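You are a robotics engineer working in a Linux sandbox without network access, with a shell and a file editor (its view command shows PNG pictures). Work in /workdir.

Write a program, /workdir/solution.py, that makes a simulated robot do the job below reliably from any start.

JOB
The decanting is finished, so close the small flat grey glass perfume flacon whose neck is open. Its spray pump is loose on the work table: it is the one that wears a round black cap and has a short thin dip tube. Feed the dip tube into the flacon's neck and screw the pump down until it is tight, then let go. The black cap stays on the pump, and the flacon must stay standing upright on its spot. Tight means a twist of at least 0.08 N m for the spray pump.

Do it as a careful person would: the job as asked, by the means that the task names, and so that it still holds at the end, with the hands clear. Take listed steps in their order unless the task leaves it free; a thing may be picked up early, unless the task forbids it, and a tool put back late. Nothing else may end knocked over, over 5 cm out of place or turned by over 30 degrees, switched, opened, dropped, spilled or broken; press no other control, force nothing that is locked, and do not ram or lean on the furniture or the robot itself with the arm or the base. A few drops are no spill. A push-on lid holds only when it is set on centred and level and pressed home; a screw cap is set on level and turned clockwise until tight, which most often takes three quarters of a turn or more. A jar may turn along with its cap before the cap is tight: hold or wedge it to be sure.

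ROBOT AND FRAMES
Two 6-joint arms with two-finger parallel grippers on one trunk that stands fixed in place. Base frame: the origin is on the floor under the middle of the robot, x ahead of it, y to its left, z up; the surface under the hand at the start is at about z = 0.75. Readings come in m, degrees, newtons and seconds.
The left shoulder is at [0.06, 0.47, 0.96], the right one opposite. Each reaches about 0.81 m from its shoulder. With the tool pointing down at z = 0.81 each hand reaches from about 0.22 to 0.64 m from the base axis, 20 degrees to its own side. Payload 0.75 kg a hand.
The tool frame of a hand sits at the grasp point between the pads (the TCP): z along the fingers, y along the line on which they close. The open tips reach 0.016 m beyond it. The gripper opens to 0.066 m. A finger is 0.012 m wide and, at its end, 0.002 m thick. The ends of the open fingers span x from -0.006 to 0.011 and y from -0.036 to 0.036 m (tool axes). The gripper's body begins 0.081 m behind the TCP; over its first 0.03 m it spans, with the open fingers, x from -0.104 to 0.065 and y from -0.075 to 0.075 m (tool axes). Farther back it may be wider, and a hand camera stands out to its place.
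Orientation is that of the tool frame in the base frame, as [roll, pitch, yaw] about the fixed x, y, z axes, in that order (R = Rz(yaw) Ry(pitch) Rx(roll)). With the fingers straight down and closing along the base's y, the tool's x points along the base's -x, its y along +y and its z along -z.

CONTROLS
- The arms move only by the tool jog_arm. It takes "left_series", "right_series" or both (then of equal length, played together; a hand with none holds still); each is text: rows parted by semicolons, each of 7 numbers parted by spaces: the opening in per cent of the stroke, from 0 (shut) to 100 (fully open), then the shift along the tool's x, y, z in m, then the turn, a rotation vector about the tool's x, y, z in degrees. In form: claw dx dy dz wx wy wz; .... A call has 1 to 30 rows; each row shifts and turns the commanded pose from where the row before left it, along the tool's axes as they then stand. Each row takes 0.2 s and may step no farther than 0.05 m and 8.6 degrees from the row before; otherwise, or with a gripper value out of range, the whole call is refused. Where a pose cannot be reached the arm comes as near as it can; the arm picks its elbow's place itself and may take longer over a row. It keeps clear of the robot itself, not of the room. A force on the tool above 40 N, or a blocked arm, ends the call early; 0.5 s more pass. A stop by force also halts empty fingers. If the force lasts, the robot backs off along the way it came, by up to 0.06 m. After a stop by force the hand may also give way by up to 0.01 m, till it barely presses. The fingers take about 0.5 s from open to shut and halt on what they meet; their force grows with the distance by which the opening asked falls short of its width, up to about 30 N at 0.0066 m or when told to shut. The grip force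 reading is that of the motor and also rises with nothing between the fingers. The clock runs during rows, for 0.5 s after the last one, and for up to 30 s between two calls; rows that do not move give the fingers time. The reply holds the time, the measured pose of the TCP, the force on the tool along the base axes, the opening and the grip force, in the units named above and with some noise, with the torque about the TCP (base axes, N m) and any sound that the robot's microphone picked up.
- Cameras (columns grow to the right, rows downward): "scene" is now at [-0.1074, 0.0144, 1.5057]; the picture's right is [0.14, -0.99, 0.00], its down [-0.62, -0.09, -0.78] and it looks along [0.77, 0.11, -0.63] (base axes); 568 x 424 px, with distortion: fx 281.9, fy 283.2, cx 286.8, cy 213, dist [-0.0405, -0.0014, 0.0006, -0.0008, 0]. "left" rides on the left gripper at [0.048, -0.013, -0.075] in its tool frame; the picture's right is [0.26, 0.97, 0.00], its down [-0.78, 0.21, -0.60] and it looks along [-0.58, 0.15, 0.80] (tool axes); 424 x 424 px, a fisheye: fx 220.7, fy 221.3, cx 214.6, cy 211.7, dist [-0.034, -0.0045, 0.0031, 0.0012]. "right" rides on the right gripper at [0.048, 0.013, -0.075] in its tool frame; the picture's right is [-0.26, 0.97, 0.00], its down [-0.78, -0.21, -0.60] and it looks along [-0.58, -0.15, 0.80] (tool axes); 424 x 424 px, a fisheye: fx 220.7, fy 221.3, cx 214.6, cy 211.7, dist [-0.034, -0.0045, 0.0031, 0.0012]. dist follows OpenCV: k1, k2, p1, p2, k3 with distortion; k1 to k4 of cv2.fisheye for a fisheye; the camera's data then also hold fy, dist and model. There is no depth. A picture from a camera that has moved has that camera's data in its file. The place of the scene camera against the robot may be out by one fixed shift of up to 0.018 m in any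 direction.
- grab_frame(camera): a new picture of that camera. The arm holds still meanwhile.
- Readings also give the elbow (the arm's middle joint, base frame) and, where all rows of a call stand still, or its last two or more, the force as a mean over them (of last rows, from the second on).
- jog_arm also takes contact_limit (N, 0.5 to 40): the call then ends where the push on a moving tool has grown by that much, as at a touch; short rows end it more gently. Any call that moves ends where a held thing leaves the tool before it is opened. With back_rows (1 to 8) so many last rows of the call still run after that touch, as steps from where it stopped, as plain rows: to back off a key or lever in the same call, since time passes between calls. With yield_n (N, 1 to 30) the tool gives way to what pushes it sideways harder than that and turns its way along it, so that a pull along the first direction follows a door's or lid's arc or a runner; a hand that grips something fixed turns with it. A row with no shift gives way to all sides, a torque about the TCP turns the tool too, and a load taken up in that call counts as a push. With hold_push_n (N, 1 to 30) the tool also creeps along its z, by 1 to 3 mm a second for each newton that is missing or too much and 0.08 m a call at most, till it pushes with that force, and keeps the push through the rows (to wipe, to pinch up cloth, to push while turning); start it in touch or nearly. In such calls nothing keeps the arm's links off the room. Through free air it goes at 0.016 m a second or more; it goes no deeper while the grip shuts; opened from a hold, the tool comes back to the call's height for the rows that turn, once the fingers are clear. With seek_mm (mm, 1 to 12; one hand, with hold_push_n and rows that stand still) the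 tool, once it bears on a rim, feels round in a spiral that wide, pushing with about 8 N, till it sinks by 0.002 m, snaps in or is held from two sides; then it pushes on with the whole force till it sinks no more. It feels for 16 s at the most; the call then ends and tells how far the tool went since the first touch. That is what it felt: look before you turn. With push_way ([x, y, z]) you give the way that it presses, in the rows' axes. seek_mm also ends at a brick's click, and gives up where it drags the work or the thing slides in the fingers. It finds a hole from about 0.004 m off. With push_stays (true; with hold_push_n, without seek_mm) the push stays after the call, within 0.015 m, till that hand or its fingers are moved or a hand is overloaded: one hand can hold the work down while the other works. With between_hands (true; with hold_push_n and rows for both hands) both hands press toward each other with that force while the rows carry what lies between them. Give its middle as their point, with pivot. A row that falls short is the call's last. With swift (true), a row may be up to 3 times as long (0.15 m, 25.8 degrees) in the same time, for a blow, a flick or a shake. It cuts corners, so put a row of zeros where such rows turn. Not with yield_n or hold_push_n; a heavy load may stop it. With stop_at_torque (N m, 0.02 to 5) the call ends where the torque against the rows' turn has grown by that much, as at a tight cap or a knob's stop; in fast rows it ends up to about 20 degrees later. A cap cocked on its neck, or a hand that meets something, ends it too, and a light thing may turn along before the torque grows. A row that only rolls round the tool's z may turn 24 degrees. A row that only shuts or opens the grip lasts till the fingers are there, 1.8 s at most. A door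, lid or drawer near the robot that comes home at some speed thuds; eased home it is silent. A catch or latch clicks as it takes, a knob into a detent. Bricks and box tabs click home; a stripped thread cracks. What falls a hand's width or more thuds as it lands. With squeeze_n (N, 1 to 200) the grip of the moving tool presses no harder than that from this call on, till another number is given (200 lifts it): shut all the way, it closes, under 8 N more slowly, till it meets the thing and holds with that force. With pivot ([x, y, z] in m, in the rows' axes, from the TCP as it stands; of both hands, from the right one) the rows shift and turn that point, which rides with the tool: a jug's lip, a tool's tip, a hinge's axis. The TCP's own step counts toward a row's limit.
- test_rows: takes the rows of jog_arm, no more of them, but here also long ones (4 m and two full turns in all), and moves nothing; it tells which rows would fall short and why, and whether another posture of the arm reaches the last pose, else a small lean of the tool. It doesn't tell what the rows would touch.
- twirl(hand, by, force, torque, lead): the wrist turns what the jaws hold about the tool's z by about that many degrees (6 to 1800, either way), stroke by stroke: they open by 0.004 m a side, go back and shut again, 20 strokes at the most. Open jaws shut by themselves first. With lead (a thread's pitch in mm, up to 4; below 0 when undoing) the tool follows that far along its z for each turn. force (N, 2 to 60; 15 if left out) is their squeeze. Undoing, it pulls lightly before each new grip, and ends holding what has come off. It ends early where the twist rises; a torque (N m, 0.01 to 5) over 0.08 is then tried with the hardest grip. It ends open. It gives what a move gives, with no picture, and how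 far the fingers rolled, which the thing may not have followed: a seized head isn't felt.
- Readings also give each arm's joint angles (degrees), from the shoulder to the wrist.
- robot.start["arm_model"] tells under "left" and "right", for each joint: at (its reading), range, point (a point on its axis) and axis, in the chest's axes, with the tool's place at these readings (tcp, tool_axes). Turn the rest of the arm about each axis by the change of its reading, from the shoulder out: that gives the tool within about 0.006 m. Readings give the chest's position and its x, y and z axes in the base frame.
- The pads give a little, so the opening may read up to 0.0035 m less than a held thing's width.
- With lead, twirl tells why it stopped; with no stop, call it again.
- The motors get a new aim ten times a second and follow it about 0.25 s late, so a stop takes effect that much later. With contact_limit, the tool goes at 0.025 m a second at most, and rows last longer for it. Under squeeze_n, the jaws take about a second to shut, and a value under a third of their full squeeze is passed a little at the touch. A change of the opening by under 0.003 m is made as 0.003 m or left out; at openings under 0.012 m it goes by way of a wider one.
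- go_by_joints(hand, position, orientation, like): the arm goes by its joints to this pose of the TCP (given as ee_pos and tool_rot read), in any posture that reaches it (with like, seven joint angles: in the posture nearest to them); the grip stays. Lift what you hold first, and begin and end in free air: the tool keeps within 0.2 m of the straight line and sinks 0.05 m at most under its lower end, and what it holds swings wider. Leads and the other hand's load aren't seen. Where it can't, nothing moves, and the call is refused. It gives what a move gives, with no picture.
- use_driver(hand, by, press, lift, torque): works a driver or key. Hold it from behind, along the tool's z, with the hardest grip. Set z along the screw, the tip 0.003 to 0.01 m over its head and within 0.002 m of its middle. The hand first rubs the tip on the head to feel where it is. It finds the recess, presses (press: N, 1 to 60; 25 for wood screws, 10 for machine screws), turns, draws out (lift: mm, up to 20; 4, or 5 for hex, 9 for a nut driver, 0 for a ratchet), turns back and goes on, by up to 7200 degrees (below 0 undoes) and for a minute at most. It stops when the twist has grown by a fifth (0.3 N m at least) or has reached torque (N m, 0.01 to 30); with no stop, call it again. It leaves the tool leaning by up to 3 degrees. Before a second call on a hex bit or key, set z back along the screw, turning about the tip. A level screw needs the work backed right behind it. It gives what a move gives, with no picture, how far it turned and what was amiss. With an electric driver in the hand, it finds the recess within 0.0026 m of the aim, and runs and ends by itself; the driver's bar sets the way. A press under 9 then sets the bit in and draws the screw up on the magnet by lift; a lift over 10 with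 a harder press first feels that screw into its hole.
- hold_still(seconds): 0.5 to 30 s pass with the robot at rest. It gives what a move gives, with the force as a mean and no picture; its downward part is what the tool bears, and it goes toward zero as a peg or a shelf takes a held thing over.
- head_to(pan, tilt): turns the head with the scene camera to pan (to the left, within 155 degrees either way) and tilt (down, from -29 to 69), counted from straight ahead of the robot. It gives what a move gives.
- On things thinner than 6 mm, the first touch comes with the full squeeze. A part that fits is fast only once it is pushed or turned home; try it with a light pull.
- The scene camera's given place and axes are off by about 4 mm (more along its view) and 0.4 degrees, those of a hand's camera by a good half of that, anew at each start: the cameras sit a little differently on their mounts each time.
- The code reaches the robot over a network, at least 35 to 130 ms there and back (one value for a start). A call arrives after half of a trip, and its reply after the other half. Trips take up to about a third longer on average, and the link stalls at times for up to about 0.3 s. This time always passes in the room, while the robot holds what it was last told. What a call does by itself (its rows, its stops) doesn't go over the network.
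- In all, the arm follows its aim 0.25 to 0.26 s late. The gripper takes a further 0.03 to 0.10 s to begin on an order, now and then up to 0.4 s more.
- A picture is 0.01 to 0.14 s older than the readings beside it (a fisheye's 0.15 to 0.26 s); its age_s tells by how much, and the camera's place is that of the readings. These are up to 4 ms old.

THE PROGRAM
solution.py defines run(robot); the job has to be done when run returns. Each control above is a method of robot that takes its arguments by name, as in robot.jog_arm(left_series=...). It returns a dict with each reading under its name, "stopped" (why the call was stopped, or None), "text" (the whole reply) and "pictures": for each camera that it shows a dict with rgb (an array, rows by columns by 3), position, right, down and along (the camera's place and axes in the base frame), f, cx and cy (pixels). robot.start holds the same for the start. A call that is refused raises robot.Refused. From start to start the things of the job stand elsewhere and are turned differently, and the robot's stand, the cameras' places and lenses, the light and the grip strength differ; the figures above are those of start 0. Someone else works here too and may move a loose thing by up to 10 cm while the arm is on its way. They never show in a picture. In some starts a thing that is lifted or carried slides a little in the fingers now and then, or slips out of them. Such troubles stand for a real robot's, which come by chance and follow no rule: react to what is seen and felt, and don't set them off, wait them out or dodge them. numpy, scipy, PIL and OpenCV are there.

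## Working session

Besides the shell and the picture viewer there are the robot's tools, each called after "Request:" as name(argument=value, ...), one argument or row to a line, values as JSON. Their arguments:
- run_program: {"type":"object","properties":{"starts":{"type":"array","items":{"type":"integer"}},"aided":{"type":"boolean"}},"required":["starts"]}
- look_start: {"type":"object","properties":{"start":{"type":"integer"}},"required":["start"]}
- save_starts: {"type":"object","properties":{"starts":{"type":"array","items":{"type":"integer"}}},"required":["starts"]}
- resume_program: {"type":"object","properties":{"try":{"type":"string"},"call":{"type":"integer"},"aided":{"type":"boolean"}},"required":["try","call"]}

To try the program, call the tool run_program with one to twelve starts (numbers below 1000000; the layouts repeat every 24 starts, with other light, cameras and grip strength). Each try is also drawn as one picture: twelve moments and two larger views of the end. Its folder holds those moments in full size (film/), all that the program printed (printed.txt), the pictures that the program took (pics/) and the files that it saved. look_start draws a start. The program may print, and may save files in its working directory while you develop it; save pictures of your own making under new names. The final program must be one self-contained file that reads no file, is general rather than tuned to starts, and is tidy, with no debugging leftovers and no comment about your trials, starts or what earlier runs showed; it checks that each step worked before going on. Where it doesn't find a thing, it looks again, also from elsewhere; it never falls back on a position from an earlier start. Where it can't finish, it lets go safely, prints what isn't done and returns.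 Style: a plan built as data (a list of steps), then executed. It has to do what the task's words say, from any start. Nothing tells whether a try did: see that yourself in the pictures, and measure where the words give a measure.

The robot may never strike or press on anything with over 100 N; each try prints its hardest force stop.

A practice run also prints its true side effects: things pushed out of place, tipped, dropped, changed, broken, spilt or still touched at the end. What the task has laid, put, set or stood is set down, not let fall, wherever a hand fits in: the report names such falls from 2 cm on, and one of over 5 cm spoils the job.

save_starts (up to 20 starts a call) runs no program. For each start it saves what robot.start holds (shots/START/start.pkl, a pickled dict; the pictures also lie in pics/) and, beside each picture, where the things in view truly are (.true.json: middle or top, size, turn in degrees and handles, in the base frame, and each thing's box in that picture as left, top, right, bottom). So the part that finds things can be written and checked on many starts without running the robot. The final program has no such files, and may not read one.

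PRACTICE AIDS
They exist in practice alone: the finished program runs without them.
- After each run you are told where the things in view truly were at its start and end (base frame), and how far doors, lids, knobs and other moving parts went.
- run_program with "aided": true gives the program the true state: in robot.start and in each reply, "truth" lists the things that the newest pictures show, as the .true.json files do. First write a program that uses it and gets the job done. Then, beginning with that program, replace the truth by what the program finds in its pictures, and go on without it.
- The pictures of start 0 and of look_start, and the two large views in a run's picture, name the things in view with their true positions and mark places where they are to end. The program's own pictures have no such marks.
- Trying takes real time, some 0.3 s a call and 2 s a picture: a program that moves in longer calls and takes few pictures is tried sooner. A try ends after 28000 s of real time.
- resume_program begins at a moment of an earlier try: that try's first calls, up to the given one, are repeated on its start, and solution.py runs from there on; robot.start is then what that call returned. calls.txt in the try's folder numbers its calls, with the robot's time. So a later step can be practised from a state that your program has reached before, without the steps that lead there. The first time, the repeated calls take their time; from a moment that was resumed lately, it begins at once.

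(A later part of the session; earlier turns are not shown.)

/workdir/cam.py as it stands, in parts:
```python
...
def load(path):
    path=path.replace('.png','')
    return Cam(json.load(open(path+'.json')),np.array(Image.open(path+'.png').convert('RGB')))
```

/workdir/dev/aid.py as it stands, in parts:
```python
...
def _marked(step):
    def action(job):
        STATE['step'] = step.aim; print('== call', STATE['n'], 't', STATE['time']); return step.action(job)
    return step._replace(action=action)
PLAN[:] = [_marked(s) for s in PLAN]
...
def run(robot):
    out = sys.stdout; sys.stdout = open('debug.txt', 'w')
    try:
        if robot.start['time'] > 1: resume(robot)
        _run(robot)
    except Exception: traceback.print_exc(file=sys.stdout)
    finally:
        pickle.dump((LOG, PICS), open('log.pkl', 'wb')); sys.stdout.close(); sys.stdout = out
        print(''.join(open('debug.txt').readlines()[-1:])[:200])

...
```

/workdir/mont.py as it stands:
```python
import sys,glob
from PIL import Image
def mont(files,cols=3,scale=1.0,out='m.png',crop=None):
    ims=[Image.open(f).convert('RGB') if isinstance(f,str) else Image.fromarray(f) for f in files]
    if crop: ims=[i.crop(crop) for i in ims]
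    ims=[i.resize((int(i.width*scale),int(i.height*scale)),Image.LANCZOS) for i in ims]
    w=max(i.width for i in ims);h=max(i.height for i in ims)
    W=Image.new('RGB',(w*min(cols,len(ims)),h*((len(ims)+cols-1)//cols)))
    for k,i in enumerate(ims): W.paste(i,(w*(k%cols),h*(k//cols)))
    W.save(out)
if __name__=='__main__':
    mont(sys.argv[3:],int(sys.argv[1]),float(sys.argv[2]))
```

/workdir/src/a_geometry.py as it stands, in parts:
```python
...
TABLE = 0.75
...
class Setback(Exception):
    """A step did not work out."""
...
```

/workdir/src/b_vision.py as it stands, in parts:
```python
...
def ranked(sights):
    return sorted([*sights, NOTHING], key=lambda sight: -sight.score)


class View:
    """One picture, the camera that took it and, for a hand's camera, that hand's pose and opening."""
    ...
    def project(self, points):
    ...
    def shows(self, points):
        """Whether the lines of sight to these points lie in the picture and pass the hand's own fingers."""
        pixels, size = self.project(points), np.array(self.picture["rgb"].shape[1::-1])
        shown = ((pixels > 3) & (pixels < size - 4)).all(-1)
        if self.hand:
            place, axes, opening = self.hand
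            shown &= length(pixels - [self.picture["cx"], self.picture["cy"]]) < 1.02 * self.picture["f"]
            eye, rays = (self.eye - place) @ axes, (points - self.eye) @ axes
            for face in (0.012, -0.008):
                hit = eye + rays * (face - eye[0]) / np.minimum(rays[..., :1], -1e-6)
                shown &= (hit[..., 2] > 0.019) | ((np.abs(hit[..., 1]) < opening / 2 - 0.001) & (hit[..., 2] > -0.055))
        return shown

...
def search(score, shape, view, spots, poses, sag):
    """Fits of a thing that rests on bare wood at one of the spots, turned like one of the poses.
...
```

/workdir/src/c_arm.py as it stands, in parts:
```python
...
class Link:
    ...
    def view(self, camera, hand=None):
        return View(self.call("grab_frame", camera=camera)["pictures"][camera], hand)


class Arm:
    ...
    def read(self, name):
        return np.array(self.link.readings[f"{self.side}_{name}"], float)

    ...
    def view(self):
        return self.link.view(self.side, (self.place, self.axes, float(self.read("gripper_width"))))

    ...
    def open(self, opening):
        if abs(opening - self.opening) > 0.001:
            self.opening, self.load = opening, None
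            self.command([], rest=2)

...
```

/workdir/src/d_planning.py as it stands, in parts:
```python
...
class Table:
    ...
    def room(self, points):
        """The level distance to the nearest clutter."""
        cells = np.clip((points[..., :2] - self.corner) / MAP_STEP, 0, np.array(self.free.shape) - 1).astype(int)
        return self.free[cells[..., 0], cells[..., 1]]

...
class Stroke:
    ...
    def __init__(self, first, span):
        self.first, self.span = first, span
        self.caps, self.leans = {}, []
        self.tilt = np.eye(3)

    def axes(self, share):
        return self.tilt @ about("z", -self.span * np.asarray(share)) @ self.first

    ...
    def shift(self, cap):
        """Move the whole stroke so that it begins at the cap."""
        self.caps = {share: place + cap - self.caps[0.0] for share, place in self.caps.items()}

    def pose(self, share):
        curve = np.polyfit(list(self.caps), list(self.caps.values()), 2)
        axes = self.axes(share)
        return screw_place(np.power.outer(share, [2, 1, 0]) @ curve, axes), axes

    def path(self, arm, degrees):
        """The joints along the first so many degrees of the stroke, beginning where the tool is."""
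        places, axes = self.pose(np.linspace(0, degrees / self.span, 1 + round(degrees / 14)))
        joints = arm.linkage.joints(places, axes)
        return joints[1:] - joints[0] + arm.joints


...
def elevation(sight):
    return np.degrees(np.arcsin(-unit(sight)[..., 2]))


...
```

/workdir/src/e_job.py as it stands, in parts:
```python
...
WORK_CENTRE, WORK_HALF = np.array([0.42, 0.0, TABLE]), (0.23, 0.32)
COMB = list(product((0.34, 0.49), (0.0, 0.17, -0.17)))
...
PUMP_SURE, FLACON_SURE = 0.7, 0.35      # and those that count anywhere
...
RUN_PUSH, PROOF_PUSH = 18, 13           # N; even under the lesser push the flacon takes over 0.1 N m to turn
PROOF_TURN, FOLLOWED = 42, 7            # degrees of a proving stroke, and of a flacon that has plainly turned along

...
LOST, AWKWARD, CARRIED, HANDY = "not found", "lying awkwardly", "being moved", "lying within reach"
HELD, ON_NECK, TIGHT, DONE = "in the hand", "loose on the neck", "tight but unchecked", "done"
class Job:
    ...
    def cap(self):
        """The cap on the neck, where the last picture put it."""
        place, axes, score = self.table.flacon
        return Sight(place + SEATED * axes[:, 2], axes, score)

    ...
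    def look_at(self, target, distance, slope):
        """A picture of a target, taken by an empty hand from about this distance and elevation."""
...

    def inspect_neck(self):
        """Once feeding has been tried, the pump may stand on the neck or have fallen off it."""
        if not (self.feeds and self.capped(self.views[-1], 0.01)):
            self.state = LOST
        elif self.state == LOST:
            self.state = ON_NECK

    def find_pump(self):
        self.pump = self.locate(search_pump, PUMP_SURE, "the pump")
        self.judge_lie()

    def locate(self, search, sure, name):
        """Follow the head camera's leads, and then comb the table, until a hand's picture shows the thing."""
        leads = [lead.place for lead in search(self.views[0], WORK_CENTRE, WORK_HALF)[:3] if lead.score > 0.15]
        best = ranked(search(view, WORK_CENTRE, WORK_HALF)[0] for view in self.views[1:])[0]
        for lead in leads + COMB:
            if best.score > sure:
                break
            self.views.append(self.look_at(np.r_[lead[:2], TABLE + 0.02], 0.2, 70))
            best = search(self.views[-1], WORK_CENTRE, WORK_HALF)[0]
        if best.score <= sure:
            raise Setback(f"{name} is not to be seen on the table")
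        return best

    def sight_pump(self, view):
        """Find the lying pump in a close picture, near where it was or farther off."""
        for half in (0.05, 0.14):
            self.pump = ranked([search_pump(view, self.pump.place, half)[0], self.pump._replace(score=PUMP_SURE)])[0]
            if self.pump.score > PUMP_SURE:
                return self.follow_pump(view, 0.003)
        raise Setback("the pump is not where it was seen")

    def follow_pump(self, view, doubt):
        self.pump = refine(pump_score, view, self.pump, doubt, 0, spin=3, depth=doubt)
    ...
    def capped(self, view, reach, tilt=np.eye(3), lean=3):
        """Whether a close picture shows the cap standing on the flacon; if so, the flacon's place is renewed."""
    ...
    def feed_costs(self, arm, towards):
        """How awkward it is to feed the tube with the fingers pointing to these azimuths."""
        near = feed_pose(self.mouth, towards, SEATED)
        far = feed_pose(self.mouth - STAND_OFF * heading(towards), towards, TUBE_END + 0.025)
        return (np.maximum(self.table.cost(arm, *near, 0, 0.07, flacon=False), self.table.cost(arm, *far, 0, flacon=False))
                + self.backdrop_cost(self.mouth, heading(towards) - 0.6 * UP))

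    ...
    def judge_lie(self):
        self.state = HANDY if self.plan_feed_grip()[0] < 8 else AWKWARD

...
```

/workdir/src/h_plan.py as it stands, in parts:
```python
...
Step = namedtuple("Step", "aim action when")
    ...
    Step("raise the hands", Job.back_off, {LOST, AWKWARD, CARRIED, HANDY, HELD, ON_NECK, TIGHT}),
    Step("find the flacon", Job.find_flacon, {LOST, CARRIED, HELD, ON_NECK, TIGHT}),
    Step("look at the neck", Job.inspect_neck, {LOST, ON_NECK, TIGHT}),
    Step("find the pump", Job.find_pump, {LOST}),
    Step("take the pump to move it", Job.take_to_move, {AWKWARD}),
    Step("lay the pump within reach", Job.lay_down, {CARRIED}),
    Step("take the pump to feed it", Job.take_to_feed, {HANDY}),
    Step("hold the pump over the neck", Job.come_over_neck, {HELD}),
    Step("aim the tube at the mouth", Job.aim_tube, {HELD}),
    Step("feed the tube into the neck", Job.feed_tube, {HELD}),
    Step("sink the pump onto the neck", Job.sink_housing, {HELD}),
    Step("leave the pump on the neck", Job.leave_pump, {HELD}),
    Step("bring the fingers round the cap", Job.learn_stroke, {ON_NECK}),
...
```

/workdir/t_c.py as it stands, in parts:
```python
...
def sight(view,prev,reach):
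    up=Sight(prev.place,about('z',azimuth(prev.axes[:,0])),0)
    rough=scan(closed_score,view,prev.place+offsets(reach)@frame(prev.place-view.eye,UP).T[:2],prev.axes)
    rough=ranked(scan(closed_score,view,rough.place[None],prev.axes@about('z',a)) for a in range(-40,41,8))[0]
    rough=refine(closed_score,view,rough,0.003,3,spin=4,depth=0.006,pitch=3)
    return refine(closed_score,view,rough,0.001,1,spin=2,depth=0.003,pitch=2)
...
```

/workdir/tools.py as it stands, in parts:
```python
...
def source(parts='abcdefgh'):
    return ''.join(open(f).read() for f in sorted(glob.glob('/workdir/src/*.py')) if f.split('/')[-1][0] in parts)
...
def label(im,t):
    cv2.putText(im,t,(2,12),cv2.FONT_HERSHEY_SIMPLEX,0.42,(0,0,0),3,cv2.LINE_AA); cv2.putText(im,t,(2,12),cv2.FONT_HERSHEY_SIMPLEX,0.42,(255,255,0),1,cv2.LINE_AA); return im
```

View /workdir/m1.png

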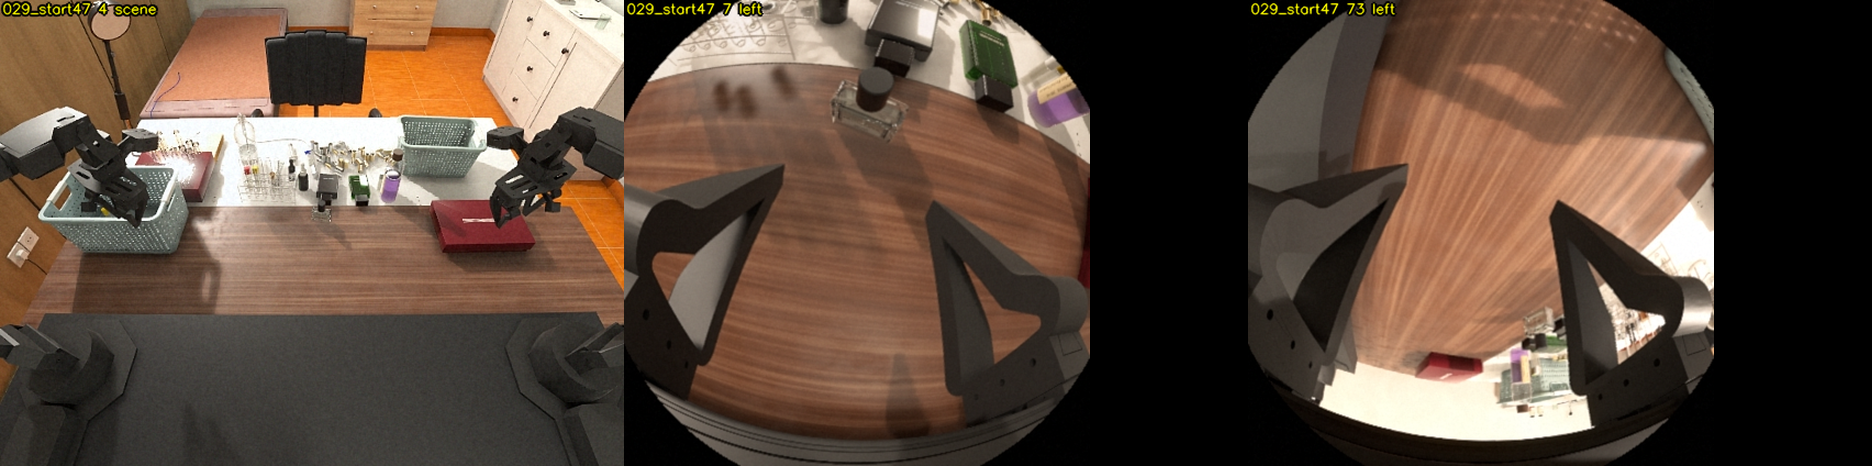

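View /workdir/m.png

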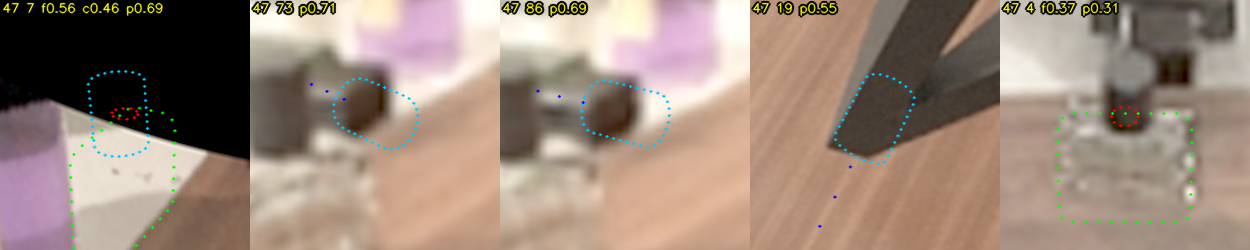

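```bash
cd /workdir && sed -n '279,$p' runs/029_start47/debug.txt | grep -vE "^    (move|relax|shut)|seek closed|capped True|search flacon 0.[012]" | cut -c1-150 | sed 's/strain.*//' 
```

```text
find the flacon
== call 199 t 697.9
  [202 t=703] scene F[511  -6 776] y-104 t0
      search flacon 0.40/0.15 [500.4 -14.5 801.9] az 94
  [204 t=708] right C[511  -6 811] y-139 t0 F[511  -6 776] y-104 t0
  [206 t=711] right C[511  -6 811] y-139 t0 F[511  -6 776] y-104 t0
  [208 t=714] right C[511  -6 811] y-139 t0 F[511  -6 776] y-104 t0
  [211 t=722] left C[511  -6 811] y-139 t0 F[511  -6 776] y-104 t0
  [214 t=729] right C[511  -6 811] y-139 t0 F[511  -6 776] y-104 t0
  [216 t=734] right C[511  -6 811] y-139 t0 F[511  -6 776] y-104 t0
      search flacon 0.34/0.33 [512.7  -1.4 802.1] az 74
  [219 t=742] left C[511  -6 811] y-139 t0 F[511  -6 776] y-104 t0
      search flacon 0.45/0.15 [523.5 -17.5 802.6] az 81
look at the neck
== call 219 t 741.7
      closed 1.14 moved [ 0.2 -0.5 -0.3] err [ 13.5 -14.5  -0.5] ax [-0.    0.05  1.  ] yaw 1
bring the fingers round the cap
== call 219 t 741.7
    plan_stroke ('right', 70, array([ 0.2 ,  0.55, -0.81]), array([-0.28, -0.76, -0.59]))
  [222 t=749] right C[511  -6 811] y-139 t0 F[511  -6 776] y-104 t0
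      closed 1.05 moved [ 0.  -0.  -0.1] err [  2.6 -13.6  -6.3] ax [0.05 0.01 1.  ] yaw 1
  [227 t=754] right C[511  -6 811] y-139 t0 F[511  -6 776] y-104 t0
      closed 1.05 moved [ 0.1  0.  -0.1] err [  4.9 -12.3  -5.6] ax [0.04 0.01 1.  ] yaw 7
  [237 t=765] right C[511  -6 811] y-139 t0 F[511  -6 776] y-104 t0
      closed 1.02 moved [-0.6 -0.1  0.2] err [  2.1 -14.   -0.8] ax [ 0.03 -0.    1.  ] yaw -0
    learn lean -1.0 tilt [0.8 0.4 0. ]
  [241 t=770] right C[511  -6 811] y-139 t0 F[511  -6 776] y-104 t0
      closed 0.87 moved [ 0.6 -0.2 -0.2] err [  3.4 -12.4  -3.8] ax [0.05 0.03 1.  ] yaw -14
    learn lean 2.0 tilt [-1.2  3.9  0. ]
  [244 t=776] right C[511  -6 811] y-139 t0 F[511  -6 776] y-104 t0
      closed 1.11 moved [-0. -0.  0.] err [ 2.3 -7.3  3. ] ax [0.05 0.01 1.  ] yaw -0
    learn lean -2.1 tilt [-1.1  3.1  0. ]
  [247 t=779] right C[511  -6 811] y-139 t0 F[511  -6 776] y-104 t0
      closed 1.11 moved [0. 0. 0.] err [ 2.1 -7.3  1.1] ax [0.05 0.02 1.  ] yaw 1
    come_round -1.3
screw the pump down
== call 247 t 778.7
    bear_along [512.1 -17.1 822.2] [3. 3. 0.] -> [512.3 -18.1 822. ] [11.  8. 17.] 
    bear_along [512.3 -18.1 822. ] [11.  8. 17.] -> [508.3 -20.7 815. ] [-17. -23.  19.] 
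    twist (np.float64(70.0), 18, 1.8) turned 70 False
  [257 t=795] right C[508  -8 811] y153 t0 F[508  -8 776] y-108 t0
      closed 1.15 moved [ 0.  0. -0.] err [ 1.2 -7.1  1.1] ax [0.05 0.02 1.  ] yaw 1
    come_round 4.1
    bear_along [507.8 -20.2 821. ] [-4. -4.  0.] -> [507.6 -21.5 820.5] [11.  9. 19.] 
    bear_along [507.6 -21.5 820.5] [11.  9. 19.] -> [503.2 -23.2 814.3] [-16. -23.  20.] 
    twist (np.float64(70.0), 18, 1.8) turned 141 False
  [269 t=813] right C[505 -10 810] y79 t0 F[505 -10 776] y-110 t0
      closed 1.15 moved [-0. -0.  0.] err [ 1.2 -8.1  0.7] ax [0.05 0.02 1.  ] yaw -0
    come_round 3.1
    bear_along [506.4 -21.7 822.6] [-13.  -9.   0.] -> [506.5 -22.7 822.4] [ 5.  5. 17.] 
    bear_along [506.5 -22.7 822.4] [ 5.  5. 17.] -> [503.  -25.4 815.6] [-16. -24.  20.] 
    twist (np.float64(70.0), 18, 1.8) turned 211 False
  [283 t=833] right C[503 -12 810] y15 t0 F[503 -12 776] y-114 t0
      closed 1.16 moved [-0.1 -0.7  0.4] err [ 1.8 -8.1  0.4] ax [0.06 0.02 1.  ] yaw -0
    come_round 4.0
    bear_along [502.8 -23.2 821.9] [-2. -2.  0.] -> [502.4 -25.4 821. ] [-6. -5. 17.] 
    bear_along [502.4 -25.4 821. ] [-6. -5. 17.] -> [498.9 -28.4 812. ] [-15. -20.  17.] 
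    twist (np.float64(70.0), 18, 1.8) turned 281 False
  [297 t=853] right C[499 -15 809] y-44 t0 F[499 -15 776] y-116 t0
      closed 1.22 moved [ 0.  0. -0.] err [ 1.7 -7.9 -0.1] ax [0.06 0.02 1.  ] yaw 0
    come_round 1.6
    bear_along [498.8 -26.2 821.5] [-0. -2. -0.] -> [498.7 -28.  820.7] [17. 14. 17.] 
    bear_along [498.7 -28.  820.7] [17. 14. 17.] -> [492.1 -31.7 812.1] [-16. -22.  20.] 
    twist (np.float64(70.0), 18, 1.8) turned 351 False
  [309 t=871] right C[494 -18 809] y-105 t0 F[494 -18 776] y-117 t0
      closed 1.18 moved [-0.  0.  0.] err [ 1.3 -8.3 -0.1] ax [0.06 0.02 1.  ] yaw 0
    come_round 1.2
    bear_along [494.2 -30.5 820.8] [-8. -6.  0.] -> [494.2 -31.8 820.5] [ 9.  5. 17.] 
    bear_along [494.2 -31.8 820.5] [ 9.  5. 17.] -> [488.7 -34.5 812.6] [-14. -19.  19.] 
    twist (np.float64(70.0), 18, 1.8) turned 422 False
  [320 t=889] right C[490 -20 809] y-165 t0 F[490 -20 776] y-122 t0
      closed 1.21 moved [ 0. -0.  0.] err [ 2.2 -7.9 -1. ] ax [0.04 0.03 1.  ] yaw -6
    come_round 10.7
    bear_along [491.3 -31.5 820.9] [4. 5. 0.] -> [491.  -32.5 820.9] [13. 10. 17.] 
    bear_along [491.  -32.5 820.9] [13. 10. 17.] -> [486.4 -40.2 815.2] [ -9. -11.  16.] 
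    twist (np.float64(42.0), 18, 1.8) turned 457 False
  [334 t=908] right C[485 -24 809] y163 t0 F[485 -24 776] y-126 t0
      closed 1.19 moved [ 0.   0.2 -0.1] err [ 2.  -7.2 -0.7] ax [0.06 0.01 1.  ] yaw -2
    come_round 0.3
tighten the pump
== call 334 t 907.9
    bear_along [487.1 -35.8 820.2] [1. 0. 0.] -> [487.2 -36.6 820. ] [ 4.  5. 12.] 
    bear_along [487.2 -36.6 820. ] [ 4.  5. 12.] -> [484.4 -42.7 815.2] [-11. -14.  13.] 
    twist (42, 13, 1.8) turned 499 False
  [345 t=925] right C[484 -28 809] y123 t0 F[484 -28 776] y-134 t0
      closed 1.10 moved [ 0.2  0.4 -0.3] err [ 1.5 -6.  -1.6] ax [ 0.09 -0.02  1.  ] yaw 0
    come_round 5.8
    bear_along [485.8 -38.4 820.8] [-3. -3. -0.] -> [485.8 -39.6 820.4] [ 2.  3. 13.] 
    bear_along [485.8 -39.6 820.4] [ 2.  3. 13.] -> [482.9 -47.2 816.1] [ -8. -12.  14.] 
    twist (42, 13, 1.8) turned 541 False
  [359 t=944] right C[480 -31 809] y80 t0 F[480 -31 776] y-143 t0
      closed 1.13 moved [ 0.   0.1 -0.1] err [ 1.9 -7.8 -0.9] ax [0.07 0.   1.  ] yaw -5
    come_round 13.9
let go
== call 359 t 943.6
look at the closed flacon
== call 360 t 945.7
  [363 t=949] right C[480 -31 809] y80 t0 F[480 -31 776] y-143 t0
      closed 0.97 moved [0. 0. 0.] err [-3.1 -4.7 -7. ] ax [ 0.1  -0.01  0.99] yaw 5
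done: the pump is tight on the flacon
```

```bash
cd /workdir && cat > t_mask.py <<'E'
from tools import *
import sys
exec(source('ab'))
ims=[]
for a in sys.argv[1:]:
    run,k=a.split(':'); L,P=pickle.load(open(glob.glob(f'runs/{run}/log.pkl')[0],'rb'))
    for n in map(int,k.split(',')):
        v=View(P[n],P[n]['hand']); im=np.uint8(255*(P[n]['rgb']/255.)**0.6)
        a,b=np.meshgrid(np.arange(0,360,1.5),np.arange(0,75,0.7)); rays=np.stack([np.sin(np.radians(b))*np.cos(np.radians(a)),np.sin(np.radians(b))*np.sin(np.radians(a)),np.cos(np.radians(b))],-1)@v.axes.T
        pts=v.eye+0.2*rays; px=v.project(pts)[~v.shows(pts)].astype(int); px=px[((px>=0)&(px<424)).all(1)]; im[px[:,1],px[:,0]]=(0,200,255)
        for e in L:
            if e.get('n')==n and e['op']=='search': cv2.circle(im,tuple(map(int,v.project(e['out'][0]))),12,(255,0,0),1)
        ims.append(label(im,'%s %d %.3f'%(run,n,v.hand[2])))
mont(ims,3,1.1)
E
python t_mask.py 029_start47:19,9,247
```

```text
(no output)
```

View /workdir/m.png

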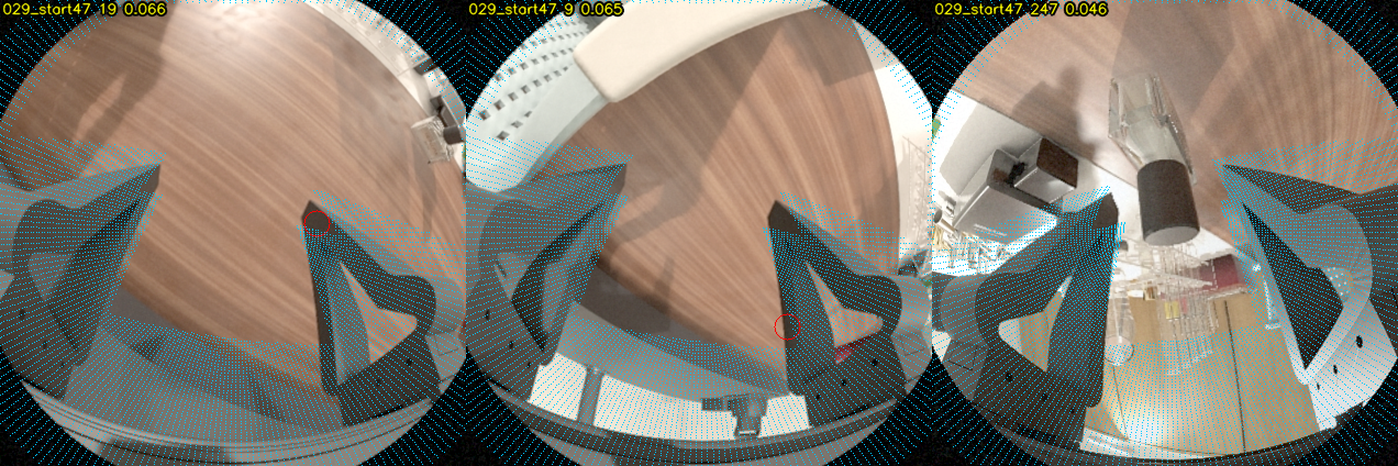

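```bash
cd /workdir && python - <<'E'
s=open('src/b_vision.py').read()
s=s.replace("for face in (0.012, -0.008):","for face in (0.012, 0.007, 0.002, -0.003, -0.008):")
open('src/b_vision.py','w').write(s)

s=open('src/d_planning.py').read()
s=s.replace('''        self.tilt = np.eye(3)

''','''        self.tilt, self.pull = np.eye(3), np.zeros(3)

''')
s=s.replace('''        """Move the whole stroke so that it begins at the cap."""
        self.caps = {share: place + cap - self.caps[0.0] for share, place in self.caps.items()}
''','''        """Begin at the cap's new place, and from now on pull against the way that it was dragged."""
        dragged = cap - self.caps[0.0]
        self.caps = {share: place + dragged for share, place in self.caps.items()}
        self.pull = np.clip(self.pull - 0.9 * dragged, -0.007, 0.007) * [1, 1, 0]
''')
s=s.replace('''        places, axes = self.pose(np.linspace(0, degrees / self.span, 1 + round(degrees / 14)))
        joints = arm.linkage.joints(places, axes)
''','''        shares = np.linspace(0, degrees / self.span, 1 + round(degrees / 14))
        places, axes = self.pose(shares)
        joints = arm.linkage.joints(places + np.outer(np.sqrt(shares * shares[-1]) if False else shares, self.pull), axes)
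'''.replace("np.sqrt(shares * shares[-1]) if False else ",""))
open('src/d_planning.py','w').write(s)

s=open('src/e_job.py').read()
old=s[s.index('    def inspect_neck'):s.index('    def sight_pump')]
s=s.replace(old,'''    def inspect_neck(self):
        """Once feeding has been tried, the pump may stand on the neck or have fallen off it."""
        if not (self.feeds and self.capped(self.look_at(self.mouth, 0.16, 55), 0.03)):
            self.state = LOST
        elif self.state == LOST:
            self.state = ON_NECK

    def find_pump(self):
        if self.feeds and self.capped(self.views[-1], 0.01):
            self.state = ON_NECK
        else:
            self.pump = self.locate(search_pump, PUMP_SURE, "the pump")
            self.judge_lie()

    def locate(self, search, sure, name):
        """Follow the head camera's leads, and then comb the table, until a hand's picture shows the thing."""
        def best_in(view):
            below = np.r_[view.eye[:2], TABLE]
            return ranked(sight for sight in search(view, below, 1.2 * (view.eye[2] - TABLE))
                          if elevation(sight.place - view.eye) > 38 and self.table.room(sight.place) > -0.015)[0]

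        leads = [lead.place for lead in search(self.views[0], WORK_CENTRE, WORK_HALF)[:3] if lead.score > 0.15]
        best = ranked(map(best_in, self.views[1:]))[0]
        for lead in leads + COMB:
            if best.score > sure:
                break
            self.views.append(self.look_at(np.r_[lead[:2], TABLE + 0.02], 0.2, 70))
            best = best_in(self.views[-1])
        if best.score <= sure:
            raise Setback(f"{name} is not to be seen on the table")
        return best

''')
s=s.replace("PROOF_TURN, FOLLOWED = 42, 7  ","PROOF_TURN, FOLLOWED = 42, 9  ")
open('src/e_job.py','w').write(s)
s=open('src/h_plan.py').read()
s=s.replace('''    Step("find the flacon", Job.find_flacon, {LOST, CARRIED, HELD, ON_NECK, TIGHT}),
    Step("look at the neck", Job.inspect_neck, {LOST, ON_NECK, TIGHT}),
''','''    Step("look at the neck", Job.inspect_neck, {LOST, ON_NECK, TIGHT}),
    Step("find the flacon", Job.find_flacon, {LOST, CARRIED, HELD}),
''')
open('src/h_plan.py','w').write(s)
s=open('dev/aid.py').read()
s=s.replace('''    except Exception: traceback''','''    except BaseException: traceback''')
s=s.replace('''    def action(job):
        STATE['step'] = step.aim;''','''    def action(job):
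        if STATE['n'] > 900: raise SystemExit('too many calls')
        STATE['step'] = step.aim;''')
open('dev/aid.py','w').write(s)
E
./build.sh aid; cat > t_sum.py <<'E'
"summary of aided runs: t_sum.py 030 [031 ...]"
from tools import *
import sys,re
for pre in sys.argv[1:]:
  for d in sorted(glob.glob(f'runs/{pre}*'),key=lambda d:int(d.split('start')[1])):
    try: t=open(d+'/debug.txt').read()
    except: print(d,'no debug'); continue
    def F(seg,last=True):
        m=re.findall(r'F\[ *(-?\d+) +(-?\d+) +(-?\d+)\] y(-?\d+) t(\d+)',seg); return np.array(m,int) if m else np.zeros((1,5),int)
    def part(a,b=None):
        i=t.find(a); j=t.find(b,i) if b else -1
        return t[i:j if j>0 else None] if i>=0 else ''
    A=F(t); feed=F(part('hold the pump over','bring the fingers')); scr=F(part('bring the fingers'))
    mv=lambda X:'%2.0fmm %4d° t%d'%(np.hypot(*(X[-1,:2]-X[0,:2])),(X[-1,3]-X[0,3]+180)%360-180,X[:,4].max())
    C=re.findall(r'C\[ *(-?\d+) +(-?\d+) +(-?\d+)\] y(-?\d+) t(\d+)',t)
    tw=re.findall(r'twist \(.*\) turned (\d+) (\w+)',t); ps=re.findall(r"plan_stroke \('(\w)\w+', (\d+), array\(\[.*?, .*?, +(-?[\d.]+) *\]",t)
    calls=re.findall(r'== call (\d+) t ([\d.]+)',t)[-1]
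    print('%-3s L%-2d'%(d.split('start')[1],int(d.split('start')[1])%24),'OK ' if 'done: the pump is tight' in t else 'NO ',calls[0],'%.0fs'%float(calls[1]),'| all',mv(A),'| feed',mv(feed),'probes',part('feed the tube','sink the').count('lower'),part('sink the pump','leave the').count('lower'),'| screw',mv(scr),
      [(a,b,round(np.degrees(np.arccos(min(1,-float(c)))))) for a,b,c in ps],tw[-1] if tw else '',len(tw),'capz',C[-1][2] if C else '')
    for m in re.findall(r'^(setback.*|Traceback.*|\w*Error.*)$',t,re.M): print('        ',m[:130])
E
```

```text
1594 solution.py
```

Request:
run_program(
  starts=[48,49,50,51,52,53,54,55],
  aided=true,
)

```text
start 48: the program ran to its end; ended at 605 s after 405 calls; force stops 0; side effects: flacon grey tipped; spare sample tipped; spare sample tipped; spare sample tipped; spilled 7 ml or g; flacon grey was pushed out of place; picture: runs/030_start48/film.png
truly, at the start (base frame, m): small perfume flacon middle [0.462, -0.038, 0.776], turned -108.0 degrees; toner cap middle [0.651, -0.314, 0.918], turned 178.0 degrees; toner bottle middle [0.651, -0.314, 0.835], turned 178.0 degrees; flacon cap middle [0.629, -0.229, 0.764], turned 93.0 degrees; spray pump middle [0.501, -0.019, 0.76], turned -114.0 degrees; round flacon cap middle [0.524, -0.03, 0.76], turned -114.0 degrees; sample cap middle [0.683, -0.289, 0.815], turned 90.0 degrees; flacon cap middle [0.633, -0.121, 0.764], turned 84.0 degrees; white-capped sample tube middle [0.683, -0.289, 0.781], turned 90.0 degrees; green perfume flacon middle [0.681, -0.226, 0.764], turned 93.0 degrees; test tube middle [0.646, 0.017, 0.832], turned 90.0 degrees; dropper cap middle [0.697, -0.05, 0.806], turned 125.0 degrees; black perfume flacon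 middle [0.686, -0.127, 0.764], turned 84.0 degrees; test tube middle [0.648, 0.042, 0.832], turned 90.0 degrees; dropper bottle middle [0.697, -0.05, 0.785], turned 125.0 degrees; dropper cap middle [0.716, -0.015, 0.804], turned 120.0 degrees
truly, at the end (base frame, m): small perfume flacon middle [0.397, -0.122, 0.761], turned 45.0 degrees; large storage basket middle [0.539, 0.401, 0.83], turned 96.0 degrees; round flacon cap middle [0.422, -0.147, 0.761], turned -135.0 degrees; toner cap middle [0.651, -0.314, 0.918], turned 178.0 degrees; white wiping cloth middle [0.546, 0.334, 0.754], its own corners [[0.614, 0.283, 0.754], [0.586, 0.408, 0.755], [0.478, 0.386, 0.754], [0.507, 0.263, 0.755]], 100% lying open; lettered box lid middle [0.522, -0.554, 0.778], turned 91.0 degrees; flat gift box middle [0.522, -0.554, 0.77], turned 91.0 degrees; toner bottle middle [0.651, -0.314, 0.835], turned 178.0 degrees
not done: the pump is lying within reach

start 49: the program ran to its end; ended at 320 s after 242 calls; force stops 0; side effects: none; picture: runs/030_start49/film.png
truly, at the start (base frame, m): small perfume flacon middle [0.37, -0.11, 0.776], turned -68.0 degrees; toner cap middle [0.601, -0.264, 0.918], turned 178.0 degrees; toner bottle middle [0.601, -0.264, 0.835], turned 178.0 degrees; spray pump middle [0.451, 0.03, 0.76], turned -114.0 degrees; round flacon cap middle [0.474, 0.02, 0.76], turned -114.0 degrees; sample cap middle [0.642, -0.261, 0.814], turned 90.0 degrees; sample cap middle [0.633, -0.239, 0.815], turned 90.0 degrees; test tube middle [0.596, 0.067, 0.832], turned 90.0 degrees; test tube middle [0.598, 0.092, 0.832], turned 90.0 degrees; lettered box lid middle [0.472, -0.504, 0.778], turned 91.0 degrees; test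 tube middle [0.6, 0.117, 0.832], turned 90.0 degrees; wide sample cap middle [0.658, -0.26, 0.813], turned 90.0 degrees; test tube middle [0.602, 0.142, 0.832], turned 90.0 degrees; test tube middle [0.603, 0.167, 0.832], turned 90.0 degrees; yellow-capped sample tube middle [0.642, -0.261, 0.781], turned 90.0 degrees; white-capped sample tube middle [0.633, -0.239, 0.781], turned 90.0 degrees
truly, at the end (base frame, m): small perfume flacon middle [0.384, -0.114, 0.776], turned -80.0 degrees; large storage basket middle [0.476, 0.482, 0.83], turned 89.0 degrees; lettered box lid middle [0.472, -0.504, 0.778], turned 91.0 degrees; toner cap middle [0.601, -0.264, 0.918], turned 178.0 degrees; round flacon cap middle [0.384, -0.114, 0.809], turned 38.0 degrees; flat gift box middle [0.472, -0.504, 0.77], turned 91.0 degrees; toner bottle middle [0.601, -0.264, 0.835], turned 178.0 degrees; slim glass vial middle [0.631, 0.364, 0.819], turned 88.0 degrees; slim glass vial middle [0.63, 0.346, 0.819], turned 88.0 degrees; test tube middle [0.603, 0.167, 0.832], turned 90.0 degrees; test tube middle [0.602, 0.142, 0.832], turned 90.0 degrees; flacon cap middle [0.579, -0.179, 0.764], turned 93.0 degrees; square sample cap middle [0.632, 0.165, 0.838], turned 98.0 degrees
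truly, parts that move: silver button slides from 0 (shut) to 3 (open) mm: -0 at the start, -0 to -0 on the way, -0 at the end
done: the pump is tight on the flacon

start 50: the program ran to its end; ended at 527 s after 353 calls; force stops 1, the hardest at 40 N; side effects: flacon grey tipped; spare sample tipped; spare sample tipped; spare sample tipped; spilled 5 ml or g; spare sample was pushed out of place; picture: runs/030_start50/film.png
truly, at the start (base frame, m): small perfume flacon middle [0.291, -0.074, 0.776], turned -40.0 degrees; toner cap middle [0.601, -0.264, 0.918], turned 178.0 degrees; toner bottle middle [0.601, -0.264, 0.835], turned 178.0 degrees; flacon cap middle [0.579, -0.179, 0.764], turned 93.0 degrees; sample cap middle [0.633, -0.239, 0.815], turned 90.0 degrees; white-capped sample tube middle [0.633, -0.239, 0.781], turned 90.0 degrees; spray pump middle [0.451, 0.031, 0.76], turned -114.0 degrees; flacon cap middle [0.583, -0.071, 0.764], turned 84.0 degrees; round flacon cap middle [0.474, 0.02, 0.76], turned -114.0 degrees; green perfume flacon middle [0.631, -0.176, 0.764], turned 93.0 degrees; test tube middle [0.598, 0.092, 0.832], turned 90.0 degrees; test tube middle [0.6, 0.117, 0.832], turned 90.0 degrees; test tube middle [0.596, 0.067, 0.832], turned 90.0 degrees; test tube middle [0.602, 0.142, 0.832], turned 90.0 degrees; test tube middle [0.603, 0.167, 0.832], turned 90.0 degrees; black perfume flacon middle [0.636, -0.077, 0.764], turned 84.0 degrees
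truly, at the end (base frame, m): small perfume flacon middle [0.412, 0.079, 0.777], turned -86.0 degrees; large storage basket middle [0.478, 0.478, 0.83], turned 88.0 degrees; lettered box lid middle [0.472, -0.504, 0.778], turned 91.0 degrees; toner cap middle [0.601, -0.264, 0.918], turned 178.0 degrees; flat gift box middle [0.472, -0.504, 0.77], turned 91.0 degrees; toner bottle middle [0.601, -0.264, 0.835], turned 178.0 degrees; slim glass vial middle [0.63, 0.346, 0.819], turned 88.0 degrees; slim glass vial middle [0.631, 0.365, 0.819], turned 88.0 degrees; test tube middle [0.603, 0.167, 0.832], turned 90.0 degrees; sample cap middle [0.633, -0.239, 0.815], turned 90.0 degrees; sample cap middle [0.642, -0.261, 0.814], turned 90.0 degrees; round flacon cap middle [0.414, 0.044, 0.777], turned -177.0 degrees; test tube middle [0.602, 0.142, 0.832], turned 90.0 degrees; flacon cap middle [0.579, -0.179, 0.764], turned 93.0 degrees; wide sample cap middle [0.658, -0.26, 0.813], turned 90.0 degrees; white-capped sample tube middle [0.633, -0.239, 0.781], turned 90.0 degrees
not done: the pump is lying within reach

start 51: the program ran to its end; ended at 562 s after 313 calls; force stops 0; side effects: none; picture: runs/030_start51/film.png
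truly, at the start (base frame, m): small perfume flacon middle [0.439, 0.066, 0.776], turned -93.0 degrees; toner cap middle [0.601, -0.214, 0.918], turned 178.0 degrees; round flacon cap middle [0.481, 0.058, 0.76], turned -164.0 degrees; flacon cap middle [0.583, -0.021, 0.764], turned 84.0 degrees; flacon cap middle [0.579, -0.129, 0.764], turned 93.0 degrees; toner bottle middle [0.601, -0.214, 0.835], turned 178.0 degrees; test tube middle [0.596, 0.117, 0.832], turned 90.0 degrees; test tube middle [0.603, 0.217, 0.832], turned 90.0 degrees; sample cap middle [0.633, -0.189, 0.815], turned 90.0 degrees; test tube middle [0.602, 0.192, 0.832], turned 90.0 degrees; test tube middle [0.6, 0.167, 0.832], turned 90.0 degrees; dropper cap middle [0.646, 0.05, 0.806], turned 125.0 degrees; test tube middle [0.598, 0.142, 0.832], turned 90.0 degrees; green perfume flacon middle [0.631, -0.126, 0.764], turned 93.0 degrees; black perfume flacon middle [0.636, -0.027, 0.764], turned 84.0 degrees; white-capped sample tube middle [0.633, -0.189, 0.781], turned 90.0 degrees
truly, at the end (base frame, m): small perfume flacon middle [0.439, 0.07, 0.776], turned -91.0 degrees; lettered box lid middle [0.472, -0.454, 0.778], turned 91.0 degrees; spray pump middle [0.458, 0.251, 0.789], turned 105.0 degrees; flat gift box middle [0.472, -0.454, 0.77], turned 91.0 degrees; round flacon cap middle [0.458, 0.251, 0.764], turned 105.0 degrees; large storage basket middle [0.477, 0.547, 0.83], turned 90.0 degrees; toner cap middle [0.601, -0.214, 0.918], turned 178.0 degrees; sample cap middle [0.49, 0.615, 0.818], turned 91.0 degrees; test tube middle [0.603, 0.217, 0.832], turned 90.0 degrees; toner bottle middle [0.601, -0.214, 0.835], turned 178.0 degrees; test tube middle [0.602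, 0.192, 0.832], turned 90.0 degrees; slim glass vial middle [0.63, 0.396, 0.819], turned 88.0 degrees; slim glass vial middle [0.631, 0.415, 0.819], turned 88.0 degrees; slim glass vial middle [0.633, 0.433, 0.819], turned 88.0 degrees; test tube middle [0.6, 0.167, 0.832], turned 90.0 degrees; slim glass vial middle [0.635, 0.452, 0.819], turned 88.0 degrees
truly, parts that move: silver button slides from 0 (shut) to 3 (open) mm: -0 at the start, -0 to -0 on the way, -0 at the end
not done: the pump is not found

start 52: the program ran to its end; ended at 180 s after 149 calls; force stops 0; side effects: flacon grey tipped; flacon grey was pushed out of place; picture: runs/030_start52/film.png
truly, at the start (base frame, m): small perfume flacon middle [0.444, 0.059, 0.776], turned 131.0 degrees; test tube middle [0.652, 0.192, 0.832], turned 90.0 degrees; test tube middle [0.653, 0.217, 0.832], turned 90.0 degrees; round flacon cap middle [0.524, 0.07, 0.76], turned -114.0 degrees; test tube middle [0.65, 0.167, 0.832], turned 90.0 degrees; test tube middle [0.648, 0.142, 0.832], turned 90.0 degrees; test tube middle [0.646, 0.117, 0.832], turned 90.0 degrees; test tube rack middle [0.663, 0.154, 0.786], turned 86.0 degrees; toner cap middle [0.651, -0.214, 0.918], turned 178.0 degrees; large storage basket middle [0.526, 0.532, 0.83], turned 89.0 degrees; white wiping cloth middle [0.525, 0.47, 0.754], its own corners [[0.588, 0.414, 0.754], [0.57, 0.542, 0.754], [0.461, 0.527, 0.754], [0.479, 0.398, 0.755]], 100% lying open; flacon cap middle [0.633, -0.021, 0.764], turned 84.0 degrees; slim glass vial middle [0.68, 0.396, 0.819], turned 88.0 degrees; dropper cap middle [0.696, 0.05, 0.806], turned 125.0 degrees; flacon cap middle [0.629, -0.129, 0.764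], turned 93.0 degrees
truly, at the end (base frame, m): small perfume flacon middle [0.489, 0.19, 0.761], turned -76.0 degrees; round flacon cap middle [0.455, 0.181, 0.761], turned 104.0 degrees; test tube middle [0.65, 0.167, 0.832], turned 90.0 degrees; test tube middle [0.648, 0.142, 0.832], turned 90.0 degrees; test tube middle [0.652, 0.192, 0.832], turned 90.0 degrees; test tube middle [0.646, 0.117, 0.832], turned 90.0 degrees; test tube middle [0.653, 0.217, 0.832], turned 90.0 degrees; test tube rack middle [0.663, 0.154, 0.786], turned 86.0 degrees; square sample cap middle [0.681, 0.19, 0.842], turned 86.0 degrees; wide sample cap middle [0.677, 0.14, 0.82], turned 90.0 degrees; square sample cap middle [0.682, 0.215, 0.838], turned 98.0 degrees; yellow-capped sample vial middle [0.681, 0.19, 0.798], turned 86.0 degrees; gold-capped sample vial middle [0.677, 0.14, 0.787], turned 90.0 degrees; red-capped sample vial middle [0.682, 0.215, 0.796], turned 98.0 degrees; dropper cap middle [0.696, 0.05, 0.806], turned 125.0 degrees; black overcap middle [0.718, 0.138, 0.759], turned 83.0 degrees
not done: the pump is not found

start 53: the program ran to its end; ended at 492 s after 309 calls; force stops 0; side effects: flacon grey tipped; spilled 5 ml or g; flacon grey was pushed out of place; something was spilt; picture: runs/030_start53/film.png
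truly, at the start (base frame, m): small perfume flacon middle [0.419, -0.123, 0.776], turned -173.0 degrees; toner cap middle [0.651, -0.314, 0.918], turned 178.0 degrees; round flacon cap middle [0.524, -0.03, 0.76], turned -114.0 degrees; flacon cap middle [0.629, -0.229, 0.764], turned 93.0 degrees; toner bottle middle [0.651, -0.314, 0.835], turned 178.0 degrees; flacon cap middle [0.633, -0.121, 0.764], turned 84.0 degrees; test tube middle [0.648, 0.042, 0.832], turned 90.0 degrees; test tube middle [0.65, 0.067, 0.832], turned 90.0 degrees; test tube middle [0.646, 0.017, 0.832], turned 90.0 degrees; test tube middle [0.652, 0.092, 0.832], turned 90.0 degrees; test tube middle [0.653, 0.117, 0.832], turned 90.0 degrees; sample cap middle [0.683, -0.289, 0.815], turned 90.0 degrees; white-capped sample tube middle [0.683, -0.289, 0.781], turned 90.0 degrees; green perfume flacon middle [0.681, -0.226, 0.764], turned 93.0 degrees; dropper cap middle [0.696, -0.051, 0.806], turned 125.0 degrees; black perfume flacon middle [0.686, -0.127, 0.764], turned 84.0 degrees
truly, at the end (base frame, m): small perfume flacon middle [0.374, 0.061, 0.761], turned -16.0 degrees; round flacon cap middle [0.384, 0.095, 0.761], turned -16.0 degrees; test tube middle [0.652, 0.092, 0.832], turned 90.0 degrees; test tube middle [0.65, 0.067, 0.832], turned 90.0 degrees; test tube middle [0.653, 0.117, 0.832], turned 90.0 degrees; test tube middle [0.648, 0.042, 0.832], turned 90.0 degrees; test tube middle [0.646, 0.017, 0.832], turned 90.0 degrees; test tube rack middle [0.663, 0.054, 0.786], turned 86.0 degrees; flacon cap middle [0.633, -0.121, 0.764], turned 84.0 degrees; dropper cap middle [0.696, -0.051, 0.806], turned 125.0 degrees; dropper cap middle [0.716, -0.016, 0.804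], turned 120.0 degrees; dropper bottle middle [0.696, -0.051, 0.785], turned 125.0 degrees; dropper bottle middle [0.716, -0.016, 0.783], turned 120.0 degrees; slim glass vial middle [0.68, 0.296, 0.819], turned 88.0 degrees; large storage basket middle [0.526, 0.432, 0.83], turned 89.0 degrees; slim glass vial middle [0.681, 0.314, 0.819], turned 88.0 degrees
truly, parts that move: silver button slides from 0 (shut) to 3 (open) mm: -0 at the start, -0 to -0 on the way, -0 at the end
not done: the pump is not found

start 54: the program ran to its end; ended at 546 s after 429 calls; force stops 0; side effects: none; picture: runs/030_start54/film.png
truly, at the start (base frame, m): small perfume flacon middle [0.457, 0.043, 0.776], turned -78.0 degrees; test tube middle [0.602, 0.192, 0.832], turned 90.0 degrees; test tube middle [0.6, 0.167, 0.832], turned 90.0 degrees; test tube middle [0.603, 0.217, 0.832], turned 90.0 degrees; round flacon cap middle [0.495, 0.095, 0.76], turned 66.0 degrees; test tube middle [0.598, 0.142, 0.832], turned 90.0 degrees; test tube middle [0.596, 0.117, 0.832], turned 90.0 degrees; toner cap middle [0.601, -0.214, 0.918], turned 178.0 degrees; test tube rack middle [0.613, 0.154, 0.786], turned 86.0 degrees; toner bottle middle [0.601, -0.214, 0.835], turned 178.0 degrees; flacon cap middle [0.579, -0.129, 0.764], turned 93.0 degrees; flacon cap middle [0.583, -0.021, 0.764], turned 84.0 degrees; dropper cap middle [0.646, 0.049, 0.806], turned 125.0 degrees; sample cap middle [0.633, -0.189, 0.815], turned 90.0 degrees; dropper cap middle [0.666, 0.084, 0.804], turned 120.0 degrees; slim glass vial middle [0.63, 0.396, 0.819], turned 88.0 degrees
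truly, at the end (base frame, m): small perfume flacon middle [0.453, 0.049, 0.776], turned -129.0 degrees; lettered box lid middle [0.472, -0.454, 0.778], turned 91.0 degrees; large storage basket middle [0.476, 0.532, 0.83], turned 89.0 degrees; flat gift box middle [0.472, -0.454, 0.77], turned 91.0 degrees; toner cap middle [0.601, -0.214, 0.918], turned 178.0 degrees; test tube middle [0.603, 0.217, 0.832], turned 90.0 degrees; toner bottle middle [0.601, -0.214, 0.835], turned 178.0 degrees; slim glass vial middle [0.63, 0.396, 0.819], turned 88.0 degrees; test tube middle [0.602, 0.192, 0.832], turned 90.0 degrees; slim glass vial middle [0.631, 0.414, 0.819], turned 88.0 degrees; slim glass vial middle [0.633, 0.433, 0.819], turned 88.0 degrees; round flacon cap middle [0.453, 0.049, 0.809], turned -118.0 degrees; test tube middle [0.6, 0.167, 0.832], turned 90.0 degrees; slim glass vial middle [0.635, 0.452, 0.819], turned 88.0 degrees; slim glass vial middle [0.637, 0.471, 0.819], turned 88.0 degrees; test tube middle [0.598, 0.142, 0.832], turned 90.0 degrees
done: the pump is tight on the flacon

start 55: the program ran to its end; ended at 1257 s after 911 calls; force stops 0; side effects: flacon grey tipped; spilled 7 ml or g; flacon grey was pushed out of place; something was spilt; picture: runs/030_start55/film.png
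truly, at the start (base frame, m): small perfume flacon middle [0.559, -0.114, 0.776], turned -80.0 degrees; toner cap middle [0.651, -0.264, 0.918], turned 178.0 degrees; toner bottle middle [0.651, -0.264, 0.835], turned 178.0 degrees; flacon cap middle [0.629, -0.179, 0.764], turned 93.0 degrees; round flacon cap middle [0.524, 0.02, 0.76], turned -114.0 degrees; sample cap middle [0.683, -0.239, 0.815], turned 90.0 degrees; flacon cap middle [0.633, -0.071, 0.764], turned 84.0 degrees; white-capped sample tube middle [0.683, -0.239, 0.781], turned 90.0 degrees; green perfume flacon middle [0.681, -0.176, 0.764], turned 93.0 degrees; lettered box lid middle [0.522, -0.504, 0.778], turned 91.0 degrees; black perfume flacon middle [0.686, -0.077, 0.764], turned 84.0 degrees; flat gift box middle [0.522, -0.504, 0.77], turned 91.0 degrees; test tube middle [0.646, 0.067, 0.832], turned 90.0 degrees; dropper cap middle [0.696, -0.001, 0.806], turned 125.0 degrees; test tube middle [0.648, 0.092, 0.832], turned 90.0 degrees; dropper bottle middle [0.696, -0.001, 0.785], turned 125.0 degrees
truly, at the end (base frame, m): small perfume flacon middle [0.532, -0.118, 0.761], turned -88.0 degrees; round flacon cap middle [0.462, 0.003, 0.76], turned 107.0 degrees; spray pump middle [0.486, 0.011, 0.76], turned 107.0 degrees; test tube middle [0.646, 0.067, 0.832], turned 90.0 degrees; flacon cap middle [0.633, -0.071, 0.764], turned 84.0 degrees; test tube middle [0.648, 0.092, 0.832], turned 90.0 degrees; test tube middle [0.65, 0.117, 0.832], turned 90.0 degrees; test tube rack middle [0.663, 0.104, 0.786], turned 86.0 degrees; wide sample cap middle [0.677, 0.09, 0.82], turned 90.0 degrees; test tube middle [0.652, 0.142, 0.832], turned 90.0 degrees; dropper cap middle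 [0.696, -0.001, 0.806], turned 125.0 degrees; gold-capped sample vial middle [0.677, 0.09, 0.787], turned 90.0 degrees; dropper bottle middle [0.696, -0.001, 0.785], turned 125.0 degrees; test tube middle [0.653, 0.167, 0.832], turned 90.0 degrees; flacon cap middle [0.629, -0.179, 0.764], turned 93.0 degrees; black perfume flacon middle [0.686, -0.077, 0.764], turned 84.0 degrees
truly, parts that move: silver button slides from 0 (shut) to 3 (open) mm: -0 at the start, -0 to -0 on the way, -0 at the end
SystemExit: too many calls
```

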